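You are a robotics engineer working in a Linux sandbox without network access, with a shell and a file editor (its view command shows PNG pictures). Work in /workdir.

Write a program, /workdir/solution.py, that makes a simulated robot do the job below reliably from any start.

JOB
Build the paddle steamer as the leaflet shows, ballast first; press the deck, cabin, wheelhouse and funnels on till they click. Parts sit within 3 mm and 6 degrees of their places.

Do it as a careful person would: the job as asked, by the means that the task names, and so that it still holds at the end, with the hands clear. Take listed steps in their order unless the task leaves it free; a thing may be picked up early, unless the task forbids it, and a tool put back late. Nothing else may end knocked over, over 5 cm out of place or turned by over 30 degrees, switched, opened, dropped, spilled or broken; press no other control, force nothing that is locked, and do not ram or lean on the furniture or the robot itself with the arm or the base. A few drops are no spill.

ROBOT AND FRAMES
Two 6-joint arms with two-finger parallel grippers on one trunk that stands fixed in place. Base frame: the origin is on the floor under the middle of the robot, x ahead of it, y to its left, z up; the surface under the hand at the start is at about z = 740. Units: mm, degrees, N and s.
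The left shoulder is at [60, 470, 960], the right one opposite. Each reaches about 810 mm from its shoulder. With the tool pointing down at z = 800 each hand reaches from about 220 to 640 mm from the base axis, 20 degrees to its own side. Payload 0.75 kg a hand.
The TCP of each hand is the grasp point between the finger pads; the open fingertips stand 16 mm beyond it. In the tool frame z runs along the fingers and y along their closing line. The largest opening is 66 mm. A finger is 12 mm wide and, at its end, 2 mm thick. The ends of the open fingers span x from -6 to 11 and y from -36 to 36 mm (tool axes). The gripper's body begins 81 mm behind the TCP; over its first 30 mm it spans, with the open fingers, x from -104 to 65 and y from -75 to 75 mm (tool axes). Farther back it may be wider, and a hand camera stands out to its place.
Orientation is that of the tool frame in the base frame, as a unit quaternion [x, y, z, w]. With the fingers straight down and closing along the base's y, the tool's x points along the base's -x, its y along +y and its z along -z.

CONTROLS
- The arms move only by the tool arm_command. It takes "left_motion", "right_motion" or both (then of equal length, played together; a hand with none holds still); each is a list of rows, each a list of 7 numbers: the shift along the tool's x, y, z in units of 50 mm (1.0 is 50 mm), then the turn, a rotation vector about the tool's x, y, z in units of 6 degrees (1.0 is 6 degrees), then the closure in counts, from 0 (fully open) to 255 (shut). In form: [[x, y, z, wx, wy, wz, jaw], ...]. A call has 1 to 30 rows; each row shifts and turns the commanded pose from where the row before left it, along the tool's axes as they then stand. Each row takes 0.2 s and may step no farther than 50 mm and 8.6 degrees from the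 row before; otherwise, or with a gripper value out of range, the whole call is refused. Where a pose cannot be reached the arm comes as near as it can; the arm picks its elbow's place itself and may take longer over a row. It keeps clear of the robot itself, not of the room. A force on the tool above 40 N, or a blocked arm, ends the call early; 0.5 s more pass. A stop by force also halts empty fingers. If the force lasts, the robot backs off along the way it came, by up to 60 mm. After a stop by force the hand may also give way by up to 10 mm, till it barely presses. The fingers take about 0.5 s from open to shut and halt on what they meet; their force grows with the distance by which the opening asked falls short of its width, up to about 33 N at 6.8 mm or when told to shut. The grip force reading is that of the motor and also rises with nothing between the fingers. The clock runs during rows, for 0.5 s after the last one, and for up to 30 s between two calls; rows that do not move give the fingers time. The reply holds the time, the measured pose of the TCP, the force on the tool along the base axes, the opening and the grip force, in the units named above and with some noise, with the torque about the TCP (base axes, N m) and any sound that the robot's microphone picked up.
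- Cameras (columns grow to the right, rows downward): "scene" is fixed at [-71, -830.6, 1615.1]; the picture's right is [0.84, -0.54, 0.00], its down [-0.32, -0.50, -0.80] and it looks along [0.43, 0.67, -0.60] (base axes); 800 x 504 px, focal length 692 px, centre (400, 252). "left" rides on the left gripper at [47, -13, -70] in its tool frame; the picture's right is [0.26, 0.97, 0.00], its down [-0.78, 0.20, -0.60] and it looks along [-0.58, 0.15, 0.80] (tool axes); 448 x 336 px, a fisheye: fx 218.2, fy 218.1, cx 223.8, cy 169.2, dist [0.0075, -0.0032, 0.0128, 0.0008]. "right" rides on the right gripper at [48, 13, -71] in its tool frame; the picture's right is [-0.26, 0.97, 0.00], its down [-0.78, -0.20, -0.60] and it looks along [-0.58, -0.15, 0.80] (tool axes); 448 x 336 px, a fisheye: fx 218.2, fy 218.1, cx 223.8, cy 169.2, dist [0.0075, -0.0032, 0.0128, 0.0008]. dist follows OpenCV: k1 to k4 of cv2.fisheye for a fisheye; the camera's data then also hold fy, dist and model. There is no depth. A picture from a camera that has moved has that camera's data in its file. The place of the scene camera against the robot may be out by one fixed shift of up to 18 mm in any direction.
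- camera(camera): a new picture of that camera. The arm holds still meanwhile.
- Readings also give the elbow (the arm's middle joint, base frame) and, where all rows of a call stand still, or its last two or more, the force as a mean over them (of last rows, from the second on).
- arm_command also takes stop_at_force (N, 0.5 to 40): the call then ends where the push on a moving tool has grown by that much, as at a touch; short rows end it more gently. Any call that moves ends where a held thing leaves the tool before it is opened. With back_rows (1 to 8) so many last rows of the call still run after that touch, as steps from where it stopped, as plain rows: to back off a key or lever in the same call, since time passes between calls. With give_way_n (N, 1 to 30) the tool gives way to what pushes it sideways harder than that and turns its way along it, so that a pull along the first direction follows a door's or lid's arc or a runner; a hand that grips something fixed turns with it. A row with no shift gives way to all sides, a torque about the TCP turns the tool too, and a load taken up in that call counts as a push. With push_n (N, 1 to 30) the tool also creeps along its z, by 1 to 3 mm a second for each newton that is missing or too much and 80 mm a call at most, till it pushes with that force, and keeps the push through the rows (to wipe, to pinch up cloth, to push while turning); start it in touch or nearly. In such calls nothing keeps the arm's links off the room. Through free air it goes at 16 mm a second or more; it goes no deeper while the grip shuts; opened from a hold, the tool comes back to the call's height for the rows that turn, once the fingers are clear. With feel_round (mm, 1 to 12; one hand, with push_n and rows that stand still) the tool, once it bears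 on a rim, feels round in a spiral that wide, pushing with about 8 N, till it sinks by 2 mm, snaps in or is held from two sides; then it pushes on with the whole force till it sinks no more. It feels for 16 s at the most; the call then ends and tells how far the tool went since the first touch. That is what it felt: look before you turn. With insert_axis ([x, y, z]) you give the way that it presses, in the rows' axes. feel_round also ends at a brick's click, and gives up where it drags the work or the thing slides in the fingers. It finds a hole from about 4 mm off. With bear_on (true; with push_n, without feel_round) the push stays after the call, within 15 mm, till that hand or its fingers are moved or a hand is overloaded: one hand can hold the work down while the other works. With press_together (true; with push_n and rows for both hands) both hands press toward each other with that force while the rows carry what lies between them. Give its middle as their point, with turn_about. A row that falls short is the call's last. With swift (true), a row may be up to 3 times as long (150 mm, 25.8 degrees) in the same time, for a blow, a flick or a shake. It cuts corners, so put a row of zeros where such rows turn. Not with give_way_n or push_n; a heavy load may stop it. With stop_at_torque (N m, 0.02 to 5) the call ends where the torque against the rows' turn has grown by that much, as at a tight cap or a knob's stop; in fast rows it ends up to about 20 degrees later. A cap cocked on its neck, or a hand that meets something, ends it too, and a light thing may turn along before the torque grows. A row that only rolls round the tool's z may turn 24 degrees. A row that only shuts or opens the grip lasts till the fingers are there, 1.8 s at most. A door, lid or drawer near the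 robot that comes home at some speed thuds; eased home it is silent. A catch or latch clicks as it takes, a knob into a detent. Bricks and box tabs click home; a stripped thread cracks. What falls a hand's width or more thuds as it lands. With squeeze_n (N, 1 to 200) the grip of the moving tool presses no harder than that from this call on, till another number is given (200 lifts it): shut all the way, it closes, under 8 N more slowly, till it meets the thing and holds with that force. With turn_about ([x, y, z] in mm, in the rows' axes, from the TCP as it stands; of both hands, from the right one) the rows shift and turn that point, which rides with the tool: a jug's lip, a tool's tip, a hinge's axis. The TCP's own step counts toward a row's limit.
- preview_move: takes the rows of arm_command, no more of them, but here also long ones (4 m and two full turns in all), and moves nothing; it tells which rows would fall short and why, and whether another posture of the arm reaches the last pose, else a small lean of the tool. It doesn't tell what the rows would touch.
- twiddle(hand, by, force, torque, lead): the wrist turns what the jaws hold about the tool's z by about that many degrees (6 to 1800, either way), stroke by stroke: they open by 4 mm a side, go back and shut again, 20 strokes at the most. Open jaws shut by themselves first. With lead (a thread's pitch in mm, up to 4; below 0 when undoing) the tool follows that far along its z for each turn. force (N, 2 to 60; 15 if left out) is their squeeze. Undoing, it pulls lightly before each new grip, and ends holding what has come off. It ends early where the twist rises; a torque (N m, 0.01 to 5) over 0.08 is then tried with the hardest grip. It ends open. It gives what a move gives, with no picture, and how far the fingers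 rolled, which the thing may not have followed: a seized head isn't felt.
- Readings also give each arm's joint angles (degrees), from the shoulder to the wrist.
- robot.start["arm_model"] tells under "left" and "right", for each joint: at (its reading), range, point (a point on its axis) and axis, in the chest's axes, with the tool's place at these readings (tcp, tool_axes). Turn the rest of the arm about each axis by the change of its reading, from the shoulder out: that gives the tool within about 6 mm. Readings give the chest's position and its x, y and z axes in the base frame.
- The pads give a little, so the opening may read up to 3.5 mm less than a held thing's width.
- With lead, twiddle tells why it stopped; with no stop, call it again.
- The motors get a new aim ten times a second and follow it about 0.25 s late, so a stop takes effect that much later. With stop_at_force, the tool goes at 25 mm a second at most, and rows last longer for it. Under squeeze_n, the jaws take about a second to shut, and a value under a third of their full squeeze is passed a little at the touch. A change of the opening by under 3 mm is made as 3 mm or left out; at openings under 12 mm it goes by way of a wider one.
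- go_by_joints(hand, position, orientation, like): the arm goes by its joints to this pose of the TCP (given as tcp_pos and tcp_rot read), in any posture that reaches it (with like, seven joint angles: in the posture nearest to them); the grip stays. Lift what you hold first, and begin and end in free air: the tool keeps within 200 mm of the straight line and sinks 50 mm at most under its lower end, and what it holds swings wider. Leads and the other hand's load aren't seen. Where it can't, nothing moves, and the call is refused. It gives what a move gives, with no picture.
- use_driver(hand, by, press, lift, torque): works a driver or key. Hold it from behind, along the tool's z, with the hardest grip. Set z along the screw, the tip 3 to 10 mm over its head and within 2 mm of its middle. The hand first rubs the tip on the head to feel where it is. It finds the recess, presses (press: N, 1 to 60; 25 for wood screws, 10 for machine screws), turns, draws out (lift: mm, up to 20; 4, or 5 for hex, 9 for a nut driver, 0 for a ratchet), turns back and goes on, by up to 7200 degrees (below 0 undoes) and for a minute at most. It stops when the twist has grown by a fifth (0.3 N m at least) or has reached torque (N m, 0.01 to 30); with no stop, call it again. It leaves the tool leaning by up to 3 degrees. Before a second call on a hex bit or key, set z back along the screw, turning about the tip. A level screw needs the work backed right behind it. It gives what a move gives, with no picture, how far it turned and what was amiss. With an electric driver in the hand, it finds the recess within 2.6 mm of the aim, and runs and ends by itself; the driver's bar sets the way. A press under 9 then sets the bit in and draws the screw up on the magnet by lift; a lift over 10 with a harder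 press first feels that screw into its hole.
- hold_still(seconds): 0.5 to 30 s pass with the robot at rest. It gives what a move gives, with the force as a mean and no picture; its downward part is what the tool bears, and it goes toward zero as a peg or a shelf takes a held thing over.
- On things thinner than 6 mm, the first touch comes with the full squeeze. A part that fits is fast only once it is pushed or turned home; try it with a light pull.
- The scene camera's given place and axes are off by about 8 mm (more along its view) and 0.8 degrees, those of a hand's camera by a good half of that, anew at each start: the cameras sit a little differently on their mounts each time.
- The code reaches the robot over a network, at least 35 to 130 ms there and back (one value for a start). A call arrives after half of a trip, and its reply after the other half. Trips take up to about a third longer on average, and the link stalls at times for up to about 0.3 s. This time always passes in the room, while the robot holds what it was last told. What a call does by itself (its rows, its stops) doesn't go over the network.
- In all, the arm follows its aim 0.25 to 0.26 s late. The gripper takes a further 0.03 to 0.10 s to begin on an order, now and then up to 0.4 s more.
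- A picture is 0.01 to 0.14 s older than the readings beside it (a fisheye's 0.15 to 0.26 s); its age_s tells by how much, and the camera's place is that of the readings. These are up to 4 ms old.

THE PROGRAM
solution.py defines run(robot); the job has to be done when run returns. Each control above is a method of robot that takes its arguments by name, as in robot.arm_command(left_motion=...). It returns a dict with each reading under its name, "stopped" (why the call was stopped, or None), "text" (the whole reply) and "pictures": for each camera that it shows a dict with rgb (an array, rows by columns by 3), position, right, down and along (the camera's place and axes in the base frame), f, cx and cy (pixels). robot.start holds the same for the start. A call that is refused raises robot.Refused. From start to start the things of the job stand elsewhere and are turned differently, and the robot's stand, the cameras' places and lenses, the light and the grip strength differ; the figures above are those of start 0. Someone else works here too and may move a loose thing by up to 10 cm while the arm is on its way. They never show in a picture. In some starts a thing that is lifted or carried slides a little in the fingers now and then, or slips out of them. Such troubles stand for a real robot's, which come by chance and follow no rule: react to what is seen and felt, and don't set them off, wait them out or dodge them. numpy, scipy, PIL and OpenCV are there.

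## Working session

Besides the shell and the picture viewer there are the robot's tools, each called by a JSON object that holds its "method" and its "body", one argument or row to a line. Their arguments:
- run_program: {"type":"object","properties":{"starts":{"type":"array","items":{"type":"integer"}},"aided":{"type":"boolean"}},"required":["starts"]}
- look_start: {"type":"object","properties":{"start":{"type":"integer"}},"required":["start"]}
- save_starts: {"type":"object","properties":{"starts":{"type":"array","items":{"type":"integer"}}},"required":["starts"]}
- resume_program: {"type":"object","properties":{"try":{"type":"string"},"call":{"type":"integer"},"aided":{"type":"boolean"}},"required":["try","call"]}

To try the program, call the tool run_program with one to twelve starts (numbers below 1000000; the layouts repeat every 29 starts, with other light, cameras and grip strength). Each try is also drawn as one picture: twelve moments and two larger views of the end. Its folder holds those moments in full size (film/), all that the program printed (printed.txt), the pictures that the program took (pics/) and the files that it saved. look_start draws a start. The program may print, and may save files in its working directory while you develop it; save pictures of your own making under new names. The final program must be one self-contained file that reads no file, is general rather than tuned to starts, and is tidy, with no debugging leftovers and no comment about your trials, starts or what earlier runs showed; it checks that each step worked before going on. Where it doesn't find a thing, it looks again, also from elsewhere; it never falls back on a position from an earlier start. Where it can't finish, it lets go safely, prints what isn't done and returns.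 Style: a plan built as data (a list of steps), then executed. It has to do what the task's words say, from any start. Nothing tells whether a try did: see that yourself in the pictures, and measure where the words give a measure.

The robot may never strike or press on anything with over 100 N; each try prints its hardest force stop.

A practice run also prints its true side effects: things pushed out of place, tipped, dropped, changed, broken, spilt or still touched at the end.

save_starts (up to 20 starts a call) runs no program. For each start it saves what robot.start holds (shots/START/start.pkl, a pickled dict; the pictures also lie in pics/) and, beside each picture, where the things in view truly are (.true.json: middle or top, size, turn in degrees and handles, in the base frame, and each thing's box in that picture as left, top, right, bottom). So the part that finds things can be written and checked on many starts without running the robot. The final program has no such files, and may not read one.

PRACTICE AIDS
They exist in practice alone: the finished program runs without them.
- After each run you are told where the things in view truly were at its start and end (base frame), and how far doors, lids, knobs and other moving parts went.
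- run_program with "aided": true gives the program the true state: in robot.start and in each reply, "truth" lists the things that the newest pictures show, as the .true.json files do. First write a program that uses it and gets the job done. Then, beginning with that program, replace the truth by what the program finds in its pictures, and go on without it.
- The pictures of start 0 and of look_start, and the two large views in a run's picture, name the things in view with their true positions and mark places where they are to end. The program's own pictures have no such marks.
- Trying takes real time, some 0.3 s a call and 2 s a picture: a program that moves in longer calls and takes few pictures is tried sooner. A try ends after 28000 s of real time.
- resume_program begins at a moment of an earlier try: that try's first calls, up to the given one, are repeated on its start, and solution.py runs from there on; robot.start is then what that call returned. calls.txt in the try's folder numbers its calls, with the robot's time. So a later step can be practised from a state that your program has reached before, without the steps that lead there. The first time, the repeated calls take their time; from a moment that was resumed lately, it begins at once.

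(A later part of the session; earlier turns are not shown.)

View /workdir/v/m.png

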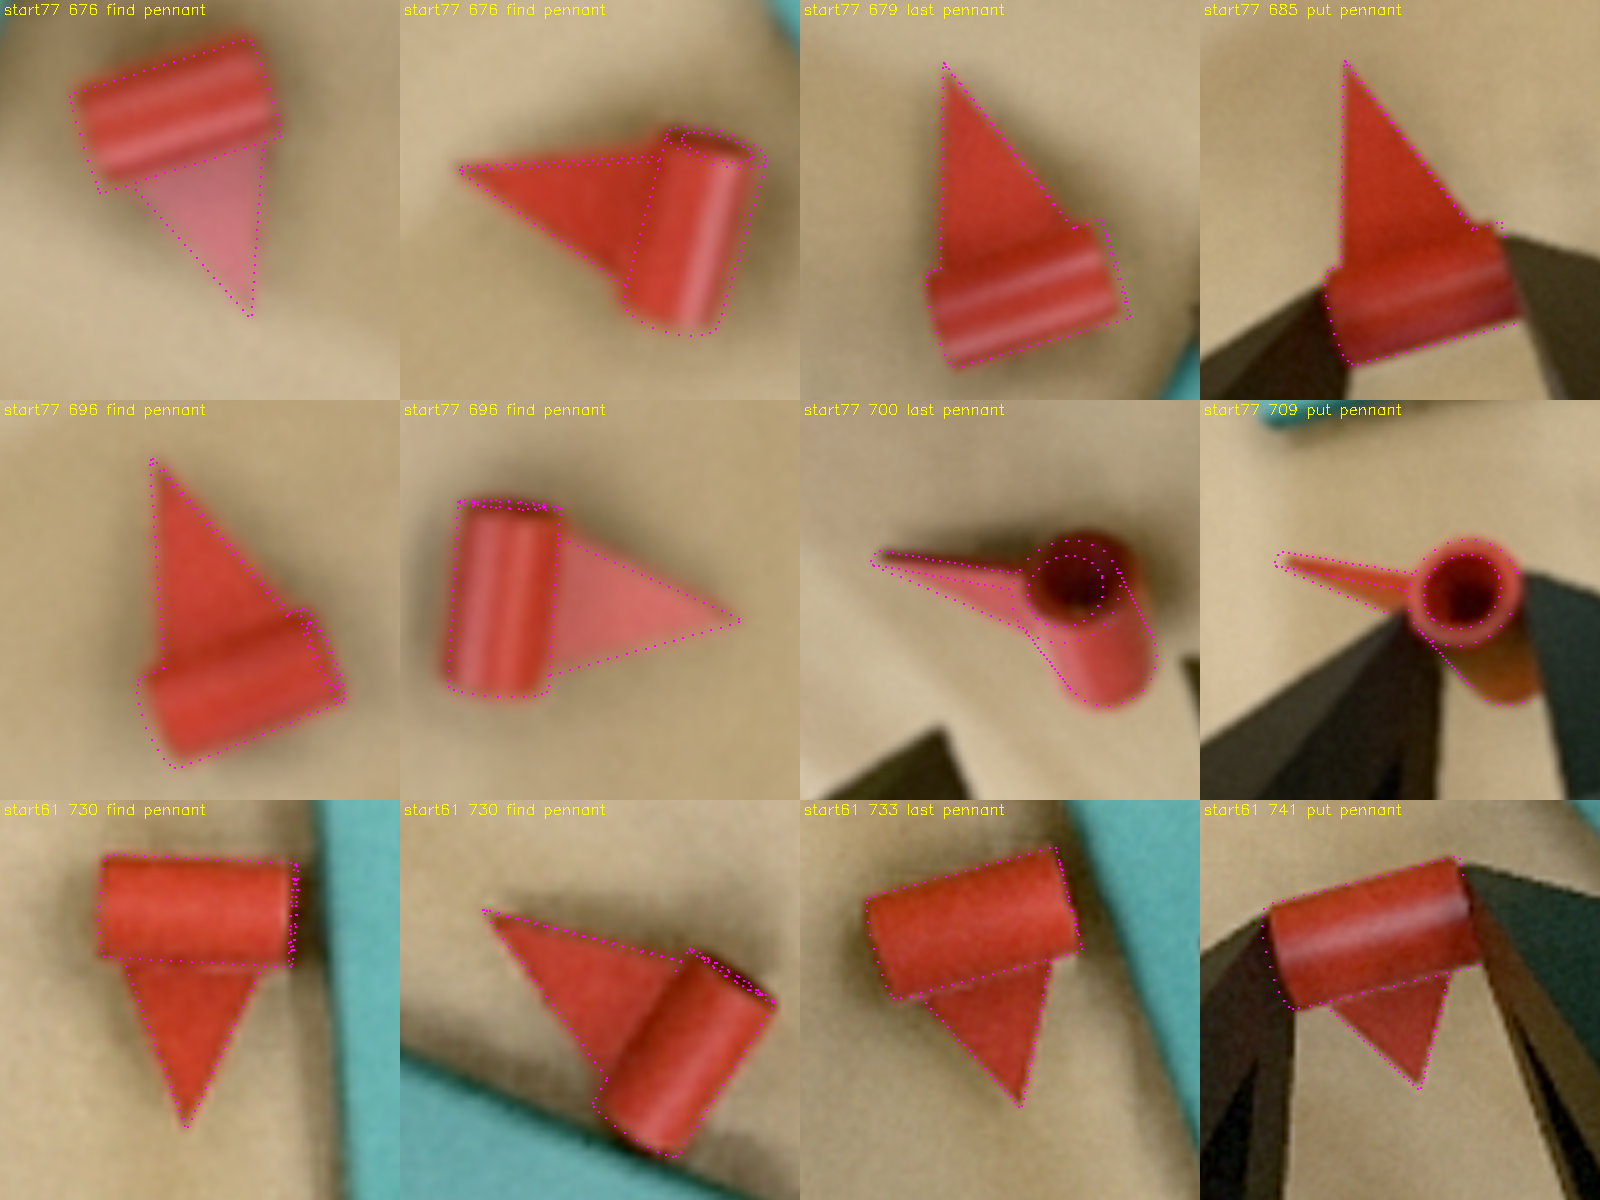

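```bash
cd /workdir; ls; wc -l src/*.py; ls dev; cat src/c_parts.py
```

```text
allt.pkl
build.py
dev
mont.py
pics
resume.txt
runs
shots
solution.py
src
src_016
src_020
src_023
src_027
start0
tab.py
v
    91 src/a_geom.py
   109 src/b_shape.py
   148 src/c_parts.py
   255 src/d_view.py
    69 src/e_fit.py
    58 src/f_search.py
   210 src/g_arm.py
   129 src/h_room.py
   137 src/j_scan.py
    75 src/k_ways.py
   178 src/l_survey.py
   202 src/m_grips.py
    48 src/n_plan.py
   416 src/o_build.py
  2125 total
__pycache__
a.txt
b.txt
b0.py
b1.py
b2.py
back0.py
body.pkl
body0.py
body1.py
body2.py
boot.py
cal.py
cal0.py
cal1.pkl
cal10.pkl
cal14.pkl
cal16.pkl
cal19.pkl
cal2.pkl
cal23.pkl
cal8.pkl
calls.py
cams12.pkl
cams18.pkl
cams3.pkl
check.pkl
ck.py
ck2.py
ck3.py
close.pkl
colstat.pkl
colstat.py
core.py
count.py
cp.py
crops.py
ds.py
e1.py
e2.py
e3.py
ed.py
ex.py
fake.py
finger.pkl
fitfinger.py
fitp.py
fr0.py
fr1.py
ft0.py
ft1.py
ft2.py
ft3.py
ft4.py
ft5.py
ft6.py
ft6_0.pkl
ft6_1.pkl
ft7.py
gauge.py
h1.pkl
h1.py
h2.py
held.pkl
hook.py
hs.py
ins.py
j1.py
j2.py
j3.py
jd.py
kc.py
kc2.py
kc3.py
kc4.py
kc_019_start17.pkl
kc_019_start4.pkl
kc_020_start32.pkl
kc_020_start39.pkl
kc_020_start41.pkl
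kc_020_start48.pkl
kin0.py
ld.py
mc.py
mkroom.py
moves.pkl
mv.py
ok.py
params.json
params0.json
pg0.py
pmodels.py
px
px.py
px2.py
q1.py
q2.py
q3.py
q4.py
q5.py
q6.py
q7.py
r0.py
rect.py
room1.pkl
room10.pkl
room14.pkl
room16.pkl
room19.pkl
room2.pkl
room23.pkl
room8.pkl
rows.pkl
s0.py
sc.sh
sc0.py
show.py
sight12.pkl
sight18.pkl
sight3.pkl
sight7.pkl
st.py
sv.py
t1.py
t_body.py
t_press.py
t_servo.py
t_step.py
t_survey.py
tops.pkl
tr.py
tv.py
viz.py
w1.py
# ---------------------------------------------------------------- the parts
# Every part has its own axes: x toward the bow, z up from its foot (the deck's from its top face).

HALF_OUTLINE = [(107, 7), (90, 23.6), (69, 36), (45, 43.5), (19, 46), (-107, 46)]
OUTLINE = np.array(HALF_OUTLINE + [(x, -y) for x, y in HALF_OUTLINE[::-1]], float)
BALLAST_BAYS = (-63, 10)
AXLE = (-141, 0, 29.6)
RIM, FLOOR, DECK, ROOF = 34.1, 3.2, 37.1, 29.2
BOARD, STAND = 8, 7     # the heights of the boards on the table, and of a lifebuoy's stand on them
BLOCK = 20.1            # the side of a ballast block; it is truly 20 wide and 21 high


def decal(outline, paint, normal, at):
    return stack([(outline, -0.3), (outline, 0.05)], paint).moved(pose(at, np.c_[np.cross(Z, normal), Z, normal]))


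def hull_lofts():
    inner = inset(OUTLINE, 3.5)
    lofts = [stack([(OUTLINE * [0.955, 0.85], 0), (OUTLINE, 22), (OUTLINE, RIM), (inner, RIM), (inset(OUTLINE, 4.1), FLOOR)], "red")]
    for x in BALLAST_BAYS:
        outer, inner = rectangle(36.2, 26.2, x), rectangle(32.4, 22.4, x)
        lofts.append(stack([(outer, FLOOR), (outer, 9), (inner, 9), (inner, FLOOR)], "red", closed=True))
    profile = [(-155, 41), (-148.1, 41), (-144.8, 35), (-144.7, 27), (-137.3, 27), (-137.2, 35), (-133.9, 41),
               (-127.1, 41), (-121.1, 27), (-107, 27)]
    for y in (33, -33):
        rings = [[(x, y + 2.85, z), (x, y - 2.85, z), (x, y - 2.85, 13), (x, y + 2.85, 13)] for x, z in profile]
        lofts.append(Loft(np.array(rings), "red"))
    return lofts


def deck_lofts():
    lofts = [stack([(OUTLINE, -3), (OUTLINE, 0)], "tan"), block(80.3, 38.3, 0, 16, "tan", -24), tube(8.1, 5.7, 0, 16, "tan", 78)]
    for side in (1, -1):
        lofts.append(lathe([(4.3, 0), (4.3, 14.3), (3, 16.2)], "tan", -88, 24 * side, sides=16))
        lofts.append(tube(13, 11.2, 0, 6.6, "tan", 44, 22 * side))
    return lofts


def cabin_lofts():
    lofts = [block(88, 45.5, 0, ROOF, "white"), block(20.3, 28.3, ROOF, 38.5, "white", 28)]
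    lofts += [lathe([(6.35, ROOF), (6.35, 42.2), (5.15, 44)], "white", x) for x in (-31, -4)]
    porthole = lathe([(4.5, 0)], "glass", sides=12).rings[0, :, :2]
    return lofts + [decal(porthole, "glass", side * Y, (k * 22.1, side * 22.75, 13.8))
                    for side in (1, -1) for k in (-1.5, -0.5, 0.5, 1.5)]


def wheelhouse_lofts():
    lofts = [block(27.4, 35.5, 0, 27, "blue"), block(31, 39, 27, 30, "blue")]
    for side in (1, -1):
        lofts.append(decal(rectangle(19.9, 10.6), "pane", side * Y, (0, side * 17.75, 15.6)))
        lofts += [decal(rectangle(12.4, 10.6), "pane", side * X, (side * 13.7, y, 15.6)) for y in (9.2, -9.2)]
    return lofts


def wheel_lofts():
    """The wheel's z is its axle, and its origin the middle."""
    lofts = [lathe([(25.2, -22), (25.2, 22)], "yellow"), lathe([(2.6, -39.2), (2.6, 39.2)], "steel", sides=12)]
    for low, high, radius, sides in ((22, 25.3, 26, 36), (25.3, 28.7, 5.8, 12)):
        lofts += [lathe([(radius, z0), (radius, z1)], "yellow", sides=sides) for z0, z1 in ((low, high), (-high, -low))]
    return lofts


def lifebuoy_lofts():
    profile = [(10.3 + 4.7 * np.sin(angle), 4.9 - 4.9 * np.cos(angle)) for angle in np.arange(12) * np.pi / 6]
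    return [lathe(profile, "buoy", closed=True)]


def pennant_lofts():
    flag = np.array([(5.5, 3.3), (29.5, 12.6), (5.5, 20.2)])
    return [tube(6, 4.2, 0, 21.8, "flag"), stack([(flag, -1), (flag, 1)], "flag").moved(spin(Z * 180) @ spin(X * 90))]


# Levels of a finger along the tool's z: z, its x from and to, and its y from and to beyond half the opening.
FINGER = np.array([
    [-81, -20, 18.5, 8.1, 27.2], [-58.7, -19.5, 18.6, 8, 27.1], [-55.5, -26.1, 24.4, 7.6, 26.9],
    [-50.2, -26.5, 27.2, 7, 26.4], [-45.2, -24.2, 26.7, 6.3, 25.9], [-35.1, -20.4, 18.4, 5.2, 24.6],
    [-10, -11.4, 13.3, 2.75, 13.9], [16, -1.5, 8.4, -0.1, 1.7]])


def fingers(opening, spare=0.0):
    levels = FINGER + np.array([0, -spare, spare, opening / 2 - spare, opening / 2 + spare])
    return Shape([Loft(np.array([[(x1, s * y1, z), (x0, s * y1, z), (x0, s * y0, z), (x1, s * y0, z)][::s]
                                 for z, x0, x1, y0, y1 in levels]), "finger") for s in (1, -1)], 2)


@dataclass
class Kind:
    name: str
    lofts: list
    paint: str
    rests: tuple = ((0, 0, 0),)     # the turns in which it can lie on a table, the usual one first
    folds: int = 1                  # how often it repeats round its z; 0 if it is round
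    flips: bool = False             # it is the same upside down
    count: int = 1                  # how many of them the boat has
    least: float = 0.95             # the score that a close look at one has to reach
    odd: float = 0.03               # by how much an unusual way of lying has to score better than the usual one
    platform: tuple = None          # the outline and height of a level face on which other things can lie
    foot: float = 0                 # how far it reaches down beyond what shows of it

    def __post_init__(self):
        self.shape = Shape(self.lofts, np.clip(np.ptp(self.lofts[0].rings[..., 0]) / 80, 1.2, 4))
        self.skin = np.vstack([self.shape.skin(3 + self.shape.radius / 40), self.shape.corners])
        self.skin = self.skin[np.unique(np.round(self.skin / 2.5), axis=0, return_index=True)[1]]
        self.bulk = ConvexHull(self.shape.corners).area / 4         # the mean area of its shadow

    def lowest(self, frame):
        return apply(frame, self.shape.corners)[:, 2].min() - self.foot

    def middle(self, frame):
        return apply(frame, self.shape.middle)

    def resting(self, rotation, spot):
        """Its pose in that attitude, with its middle over the spot and its lowest point at the spot's height."""
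        frame = pose(rotation=rotation)
        return shifted(frame, spot - np.r_[self.middle(frame)[:2], self.lowest(frame)])

    def twins(self, steps=24):
        """The turns that leave it looking the same."""
        count, middle = self.folds or steps, pose(self.shape.middle * Z)
        return np.array([spin(Z * 360 * k / count) @ middle @ spin(X * flip) @ inverse(middle)
                         for flip in (0, 180)[:1 + self.flips] for k in range(count)])


UPRIGHT, ON_SIDE, ON_END, INVERTED = (0, 0, 0), (90, 0, 0), (0, 90, 0), (180, 0, 0)
KINDS = {kind.name: kind for kind in [
    Kind("board", [block(260, 320, 0, BOARD, "teal")], "teal", folds=2, platform=(rectangle(260, 320), BOARD)),
    Kind("leaflet", [block(1.5, 420, 0, 297, "white").moved(spin(Y * 27))], "white"),
    Kind("stand", [lathe([(14, -STAND), (14, 0), (4.5, 0), (4.5, 14)], "teal")], "teal"),
    Kind("hull", hull_lofts(), "red", platform=(inset(OUTLINE, 4), FLOOR)),
    Kind("ballast", [block(29.8, BLOCK, 0, BLOCK, "steel")], "steel", (UPRIGHT, ON_SIDE, ON_END), folds=2, flips=True, count=2),
    Kind("wheel", wheel_lofts(), "yellow", (ON_SIDE, (30, 0, 0)), folds=0, flips=True),
    Kind("deck", deck_lofts(), "tan", least=1.05, platform=(OUTLINE, 0), foot=7),
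    Kind("barrel", [lathe([(8.95, 0), (10.1, 8.7), (10.1, 10.9), (10.1, 17.1), (10.1, 19.3), (8.95, 28)],
                          lambda band, sector: "hoop" if band in (1, 3) else "green")],
         "green", (UPRIGHT, ON_SIDE), folds=0, flips=True, count=2, least=0.85),
    Kind("lifebuoy", lifebuoy_lofts(), "buoy", folds=0, flips=True, count=2),
    Kind("cabin", cabin_lofts(), "white", (UPRIGHT, ON_SIDE, (-90, 0, 0)), least=1.2,
         platform=(rectangle(88, 45.5), ROOF)),
    Kind("funnel", [lathe([(7.4, 15), (7.4, 0), (10, 0), (10, 35.6), (6.7, 35.6), (6.7, 43.5), (5.25, 46)], "yellow")],
         "yellow", (UPRIGHT, ON_SIDE, INVERTED), folds=0, count=2),
    Kind("wheelhouse", wheelhouse_lofts(), "blue", (UPRIGHT, (86, 0, 0), (0, 86, 0), INVERTED), folds=2),
    Kind("mast", [lathe([(4.5, 0), (4.5, 16), (6, 16), (6, 70.3), (2.9, 70.3), (2.9, 94.5), (1.9, 96)], "brown")],
         "brown", (UPRIGHT, ON_SIDE), folds=0),
    Kind("funnel top", [tube(11, 8.2, 0, 15, "black")], "black", (UPRIGHT, ON_SIDE), folds=0, flips=True, count=2, odd=0.31),
    Kind("pennant", pennant_lofts(), "flag", (UPRIGHT, (82, -8.4, 8.4), (-82, -8.4, -8.4))),
]}
QUARTER_ROLL = pose(Z * BLOCK / 2) @ spin(X * 90) @ pose(-Z * BLOCK / 2)    # turns a ballast block on its side
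```

```bash
cd /workdir; cat src/m_grips.py src/n_plan.py
```

```text
# ---------------------------------------------------------------- how to take hold of the parts

PAD = np.array([3.4, 0, 16])        # the middle of the fingertips, in the tool's axes
TRIES = 4                           # how often a part is offered up before it is gripped anew
REGRIP = 2.5                        # what it costs to put a part down and take it again
MAKESHIFTS = ((0, 0), (0, 2), (10, 0), (10, 2), (20, 0), (0, 4), (20, 3))     # how far a grip may be askew, and short
PITCHES = [start + step for start in range(0, 360, 90) for step in (*np.arange(0, 90, 7.5), 41.5, 48.5)]
UNSTEADY = {("mast", UPRIGHT), ("wheel", (30, 0, 0))}      # no part is put down like this


@dataclass
class Pinch:
    """A line along which the fingers can close on a part."""
    centre: tuple
    axis: np.ndarray
    width: float
    depth: float = 5        # how far the fingertips reach beyond the line
    cost: float = 0
    rough: bool = False     # good enough to move the part on the table, not to fit it


def wall_pinches():
    middle = inset(OUTLINE, 1.75)
    walls = [(a + (b - a) * share, unit(b - a)) for a, b in zip(middle, np.roll(middle, -1, 0))
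             for share in ((0.1, 0.25, 0.5, 0.75, 0.9) if np.linalg.norm(b - a) > 100 else (0.5,))]
    return [Pinch((*at, RIM - 9), np.cross(Z, [*along, 0]), 3.5, 6, np.linalg.norm(at + [15, 0]) / 30 - 1.4) for at, along in walls]


def all_round(centre, *details):
    return [Pinch(centre, turn(Z * yaw) @ X, *details) for yaw in range(0, 180, 15)]


PINCHES = {
    "hull": wall_pinches(),
    "ballast": [Pinch((0, 0, 15), Y, 20), Pinch((7, 0, 11), Y, 20, cost=1), Pinch((0, 0, 15), X, 30, rough=True),
                Pinch((0, 4, 11), X, 30, rough=True), Pinch((0, 5, 10), Z, 21, rough=True)],
    "wheel": [Pinch((18, 0, 0), Z, 50.6), Pinch((0, 0, 23.6), X, 52, cost=3, rough=True)],
    "deck": [Pinch((-14, 0, 8), Y, 38.3), Pinch((6, 0, 8), Y, 38.3, cost=0.6), *all_round((78, 0, 9.5), 16.2, 4, 1, True),
             *all_round((-88, 24, 9.5), 8.6, 4, 2.5, True), *all_round((-88, -24, 9.5), 8.6, 4, 2.5, True)],
    "barrel": [Pinch((0, 0, 19), Y, 20.2)],
    "lifebuoy": [Pinch((0, 0, 4.9), Y, 30, depth=3), Pinch((0, 0, 4.9), Y, 30, 0, 2, True)],
    "cabin": [Pinch((0, 0, 17), Y, 45.5), Pinch((28, 0, 36), X, 20.3, 3, 2, True), Pinch((10, 17, 14.6), Z, ROOF, 5, 2, True),
              Pinch((10, -17, 14.6), Z, ROOF, 5, 2, True), *all_round((-4, 0, 38), 12.7, 4, 1, True)],
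    "funnel": [Pinch((0, 0, 26), Y, 20), Pinch((0, 0, 22), Y, 20, 2.5, 1), Pinch((0, 0, 23), Z, 46, 0, 3, True)],
    "wheelhouse": [Pinch((0, 0, 17), Y, 37), Pinch((0, 0, 17), X, 29, cost=0.3), Pinch((0, 8, 15), Z, 30, cost=2, rough=True)],
    "mast": [Pinch((0, 0, 42), Y, 12), Pinch((0, 0, 60), Y, 12, cost=0.3), Pinch((0, 0, 52), Y, 12, 2, 1)],
    "funnel top": [Pinch((0, 0, 8.5), Y, 22, depth=4.5)],
    "pennant": [Pinch((0, 0, 13), Y, 12), Pinch((0, 0, 10.9), Z, 21.8, 3, 1, True),
                *(Pinch((0, 0, 14), turn(Z * yaw) @ X, 12, -1, 2, True) for yaw in (-34, 34))],
}


class Grips:
    """All the tool poses, in a part's axes, with which its pinches can be made."""

    def __init__(self, kind):
        frames, pinches = [], []
        for pinch, sign, pitch in itertools.product(PINCHES[kind.name], (1, -1), PITCHES):
            y, z = sign * pinch.axis, -X if abs(pinch.axis[2]) > 0.5 else -Z
            rotation = np.c_[np.cross(y, z), y, z] @ turn(Y * pitch)
            frames.append(pose(pinch.centre + rotation @ (pinch.depth * Z - PAD), rotation))
            pinches.append(pinch)
        free = clearance(np.array(frames), np.array([pinch.width + 3 for pinch in pinches]), kind.skin) > 0
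        self.frames, self.pinches = np.array(frames)[free], [pinch for pinch, ok in zip(pinches, free) if ok]
        self.widths, self.costs, self.rough = np.array([(pinch.width, pinch.cost, pinch.rough) for pinch in self.pinches]).T


def effort(room, arm, frames, grips, openings, points, fussy=1, rough=False):
    """What it costs to have the tool in each grip on a part in each of the poses; infinite where it cannot be done.

    The points are those of the things in the way; a rough reckoning takes the gripper's body for a ball.
    """
    tilt, slope = (np.degrees(np.arccos(np.clip(-frames[:, 2, :3] @ grips[:, :3, axis].T, -1, 1))) for axis in (2, 1))
    slope, result = abs(slope - 90), np.full(tilt.shape, np.inf)
    row, column = np.nonzero((tilt < 54) & (slope < 36))
    tools = frames[row] @ grips[column]
    costs = arm.strain(tools) + arm.strain(shifted(tools, 15 * Z - 15 * tools[:, :3, 2]))
    costs += fussy * (tilt[row, column] / 50) ** 2 + (slope[row, column] / 22) ** 2 + 12 * (slope[row, column] > 26)
    for failed in room.failed:
        costs += 2 * np.exp(-(((tools - failed) / [0.55, 0.55, 0.55, 20]) ** 2).sum((1, 2)))
    row, column, tools, costs = (values[np.isfinite(costs)] for values in (row, column, tools, costs))
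    corners = gripper_corners(tools, openings[column])
    tips, body = room.headroom(corners[:, :16]), room.headroom(corners[:, 16:])
    costs += np.where((tips > 0.4) & (body > 4), np.exp(-tips / 1.5) + 2 * np.exp(-body / 8), np.inf)
    possible = np.isfinite(costs)
    if rough:
        spare = cKDTree(points[::5]).query(apply(tools[possible], [(-20, 0, -130)])[:, 0], distance_upper_bound=130)[0]
        costs[possible] += np.maximum(130 - spare, 0) / 8
    else:
        spare = clearance(tools[possible], openings[column[possible]], points)
        costs[possible] += np.where(spare > 0.8, 3 * np.exp(-spare / 3.5), np.inf)
    result[row, column] = costs
    return result


def free_spots(room, arm, thing):
    """Points on the bare table within the arm's reach; first those that are handy and leave a part most room."""
    spots = np.array([[x, y * arm.side, TABLE] for x in range(240, 600, 20) for y in range(0, 481, 20)], float)
    spots = spots[room.ground(spots, 20) == TABLE]
    worth = np.minimum(cKDTree(room.obstacles(thing)[:, :2]).query(spots[:, :2])[0] - thing.kind.shape.radius, 110)
    return spots[np.argsort(0.35 * abs(np.linalg.norm((spots - arm.shoulder)[:, :2], axis=1) - 360) - worth)]


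def stopovers(room, arm, thing):
    """Poses in which a part can be put down to be gripped anew."""
    kind, others = thing.kind, cKDTree(room.obstacles(thing)[:, :2])
    attitudes = np.array([kind.resting(turn(Z * yaw) @ turn(rest), 0 * Z) for rest in kind.rests
                          if rest != INVERTED and (kind.name, rest) not in UNSTEADY
                          for yaw in range(0, 360 if kind.folds or rest != UPRIGHT else 1, 15 if kind.folds else 30)])
    corners = kind.shape.corners[ConvexHull(kind.shape.corners).vertices]
    outlines, taken, found = apply(attitudes, np.vstack([corners, kind.skin[::40]])), [], []
    for spot in free_spots(room, arm, thing):
        if len(taken) < 3 and all(np.linalg.norm(spot - other) > 70 for other in taken):
            points = outlines + spot
            free = (others.query(points[..., :2])[0] > 25) & (room.ground(points, 10) == TABLE)
            free = (free & (points[..., 0] > TABLE_FROM[0] + 50) & (abs(points[..., 1]) < TABLE_TO[1] - 190)).all(1)
            if free.mean() > 0.3:
                taken.append(spot)
                found += list(shifted(attitudes[free], spot))
    return found


def present_grip(arm):
    """The grip that an arm has, as a stack of one; drawn back a little, as the fingertips may touch what the part is set on."""
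    return (inverse(arm.grip) @ pose(-2 * Z))[None]


def resting_place(room, arm):
    """The easiest pose in which to leave the part that an arm holds; at worst, it is set down just as it hangs."""
    thing, opening = arm.load, np.array([arm.pinch.width + 10])
    frames = np.reshape([stop @ thing.kind.twins() for stop in stopovers(room, arm, thing)], (-1, 4, 4))
    costs = effort(room, arm, frames, present_grip(arm), opening, room.obstacles(thing))
    if np.isfinite(costs).any():
        return frames[costs.argmin()]
    frame = thing.kind.resting(DOWN @ arm.grip[:3, :3], free_spots(room, arm, thing)[0])
    return shifted(frame, -Z * min(0, room.headroom(gripper_corners(frame @ present_grip(arm), opening))[0] - 2))


class Route:
    """The cheapest way to bring a part to its goal, putting it down on the way to grip it anew where that helps."""

    def __init__(self, room, arms, thing, goal, fitting):
        self.room, self.arms, self.thing, self.fitting = room, arms, thing, fitting
        kind = thing.kind
        self.grips, self.twins = Grips(kind), kind.twins()
        self.goals = goal @ self.twins
        self.stops = {arm: stopovers(room, arm, thing) for arm in arms}
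        self.onward, self.from_stop = {}, {}
        for arm in arms:
            direct = self.at_goal(arm, self.grips.frames, self.grips.widths, self.grips.rough).min(0)
            at_stops = self.at_stops(arm, self.grips.frames, self.grips.widths).min(1)
            self.onward[arm] = direct + self.grips.costs
            for _ in range(3):
                self.from_stop[arm] = (at_stops + self.onward[arm]).min(1) + REGRIP
                by_stop = (at_stops + self.from_stop[arm][:, None]).min(0, initial=np.inf)
                self.onward[arm] = np.minimum(direct, by_stop) + self.grips.costs

    def near(self, frame):
        points = self.room.obstacles(self.thing)
        return points[np.linalg.norm(points - frame[:3, 3], axis=1) < 330]

    def at_goal(self, arm, grips, widths, rough):
        costs = effort(self.room, arm, self.goals, grips, widths + 7, self.near(self.goals[0]), 1 + 8 * self.fitting)
        return np.where(rough * self.fitting > 0, np.inf, costs)

    def at_stops(self, arm, grips, widths):
        frames = np.reshape([stop @ self.twins for stop in self.stops[arm]], (-1, 4, 4))
        costs = effort(self.room, arm, frames, grips, widths + 10, self.room.obstacles(self.thing), rough=True)
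        return costs.reshape(-1, len(self.twins), len(grips))

    def best_grip(self):
        """The arm to take the part with, the part's pose, the tool's pose in the part's axes, and the pinch.

        Where no grip is free, the fingers come a little askew or short; they square the part as they shut.
        """
        frames, points, best = self.thing.frame @ self.twins, self.near(self.thing.frame), (np.inf,)
        for askew, short in MAKESHIFTS:
            for arm, way in itertools.product(self.arms, {askew, -askew}):
                useful = np.flatnonzero(np.isfinite(self.onward[arm]))
                grips = self.grips.frames[useful] @ pose(PAD - short * Z) @ spin(Z * way) @ pose(-PAD)
                openings = self.grips.widths[useful] * (1 + askew / 100) + 10
                costs = effort(self.room, arm, frames, grips, openings, points) + self.onward[arm][useful]
                if costs.size and costs.min() < best[0]:
                    twin, grip = np.unravel_index(costs.argmin(), costs.shape)
                    best = (costs.min(), arm, frames[twin], grips[grip], self.grips.pinches[useful[grip]])
            if np.isfinite(best[0]):
                self.cost = best[0] + 100 * (askew + short > 0)  # DEV
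                return best[1:]
        raise Mishap(f"the {self.thing.kind.name} cannot be gripped where it lies")

    def best_destination(self, arm):
        """Where to bring the part as the arm holds it: a pose, and whether that is the goal."""
        grip, width = present_grip(arm), np.array([arm.pinch.width])
        direct = self.at_goal(arm, grip, width, arm.pinch.rough)[:, 0] + 100 * (arm.tries >= TRIES)
        by_stop = self.at_stops(arm, grip, width)[..., 0] + self.from_stop[arm][:, None]
        for number in np.argsort(by_stop, None)[:np.sum(by_stop < direct.min())]:
            frame = self.stops[arm][number // len(self.twins)] @ self.twins[number % len(self.twins)]
            if clearance(frame @ grip, width + 10, self.near(frame))[0] > 12:
                return frame, False
        if np.isinf(direct.min()):
            return resting_place(self.room, arm), False
        return self.goals[direct.argmin()], True
# ---------------------------------------------------------------- the plan


@dataclass
class Step:
    name: str
    kind: str
    on: str = None          # the earlier step whose part carries this one
    at: tuple = (0, 0, 0)   # its place, in that part's axes
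    entry: float = 0        # how far above that place it first meets its socket or peg
    click: bool = False
    turned: tuple = UPRIGHT
    hides: bool = False     # in the fingers, it hides the boat from the camera
    shows: bool = True      # it can still be seen on the finished boat

    @property
    def place(self):
        return pose(self.at, turn(self.turned))


PLAN = [
    Step("hull", "hull", shows=False),
    Step("fore ballast", "ballast", "hull", (BALLAST_BAYS[1], 0, FLOOR), 6.5, shows=False),
    Step("aft ballast", "ballast", "hull", (BALLAST_BAYS[0], 0, FLOOR), 6.5, shows=False),
    Step("paddle wheel", "wheel", "hull", AXLE, 17, turned=ON_SIDE),
    Step("deck", "deck", "hull", (0, 0, DECK), 7, click=True, hides=True),
    Step("port barrel", "barrel", "deck", (44, 22, 0), 6.6),
    Step("starboard barrel", "barrel", "deck", (44, -22, 0), 6.6),
    Step("port lifebuoy", "lifebuoy", "deck", (-88, 24, 0), 16.2),
    Step("starboard lifebuoy", "lifebuoy", "deck", (-88, -24, 0), 16.2),
    Step("cabin", "cabin", "deck", (-24, 0, 0), 16, click=True),
    Step("aft funnel", "funnel", "cabin", (-31, 0, ROOF), 14.8, click=True),
    Step("fore funnel", "funnel", "cabin", (-4, 0, ROOF), 14.8, click=True),
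    Step("wheelhouse", "wheelhouse", "cabin", (28, 0, ROOF), 9.3, click=True),
    Step("mast", "mast", "deck", (78, 0, 0), 16),
    Step("aft funnel top", "funnel top", "aft funnel", (0, 0, 35.6), 10.4),
    Step("fore funnel top", "funnel top", "fore funnel", (0, 0, 35.6), 10.4),
    Step("pennant", "pennant", "mast", (0, 0, 70.3), 25.7),
]


def berth(room, hull):
    """A place for the hull at which both hands reach it from above, clear of the other parts."""
    places = np.array([pose([x, y, TABLE], turn(Z * -90)) for x in range(260, 321, 10) for y in (-50, -40, -30)])
    others = cKDTree(room.obstacles(hull)[:, :2])
    outlines = apply(places, hull.kind.skin[::5])
    free = others.query(outlines[..., :2])[0].min(1) * (room.ground(outlines, 6).max(1) == TABLE)
    return places[(np.minimum(free, 45) - 0.3 * np.linalg.norm(places[:, :2, 3] - [280, -40], axis=1)).argmax()]
```

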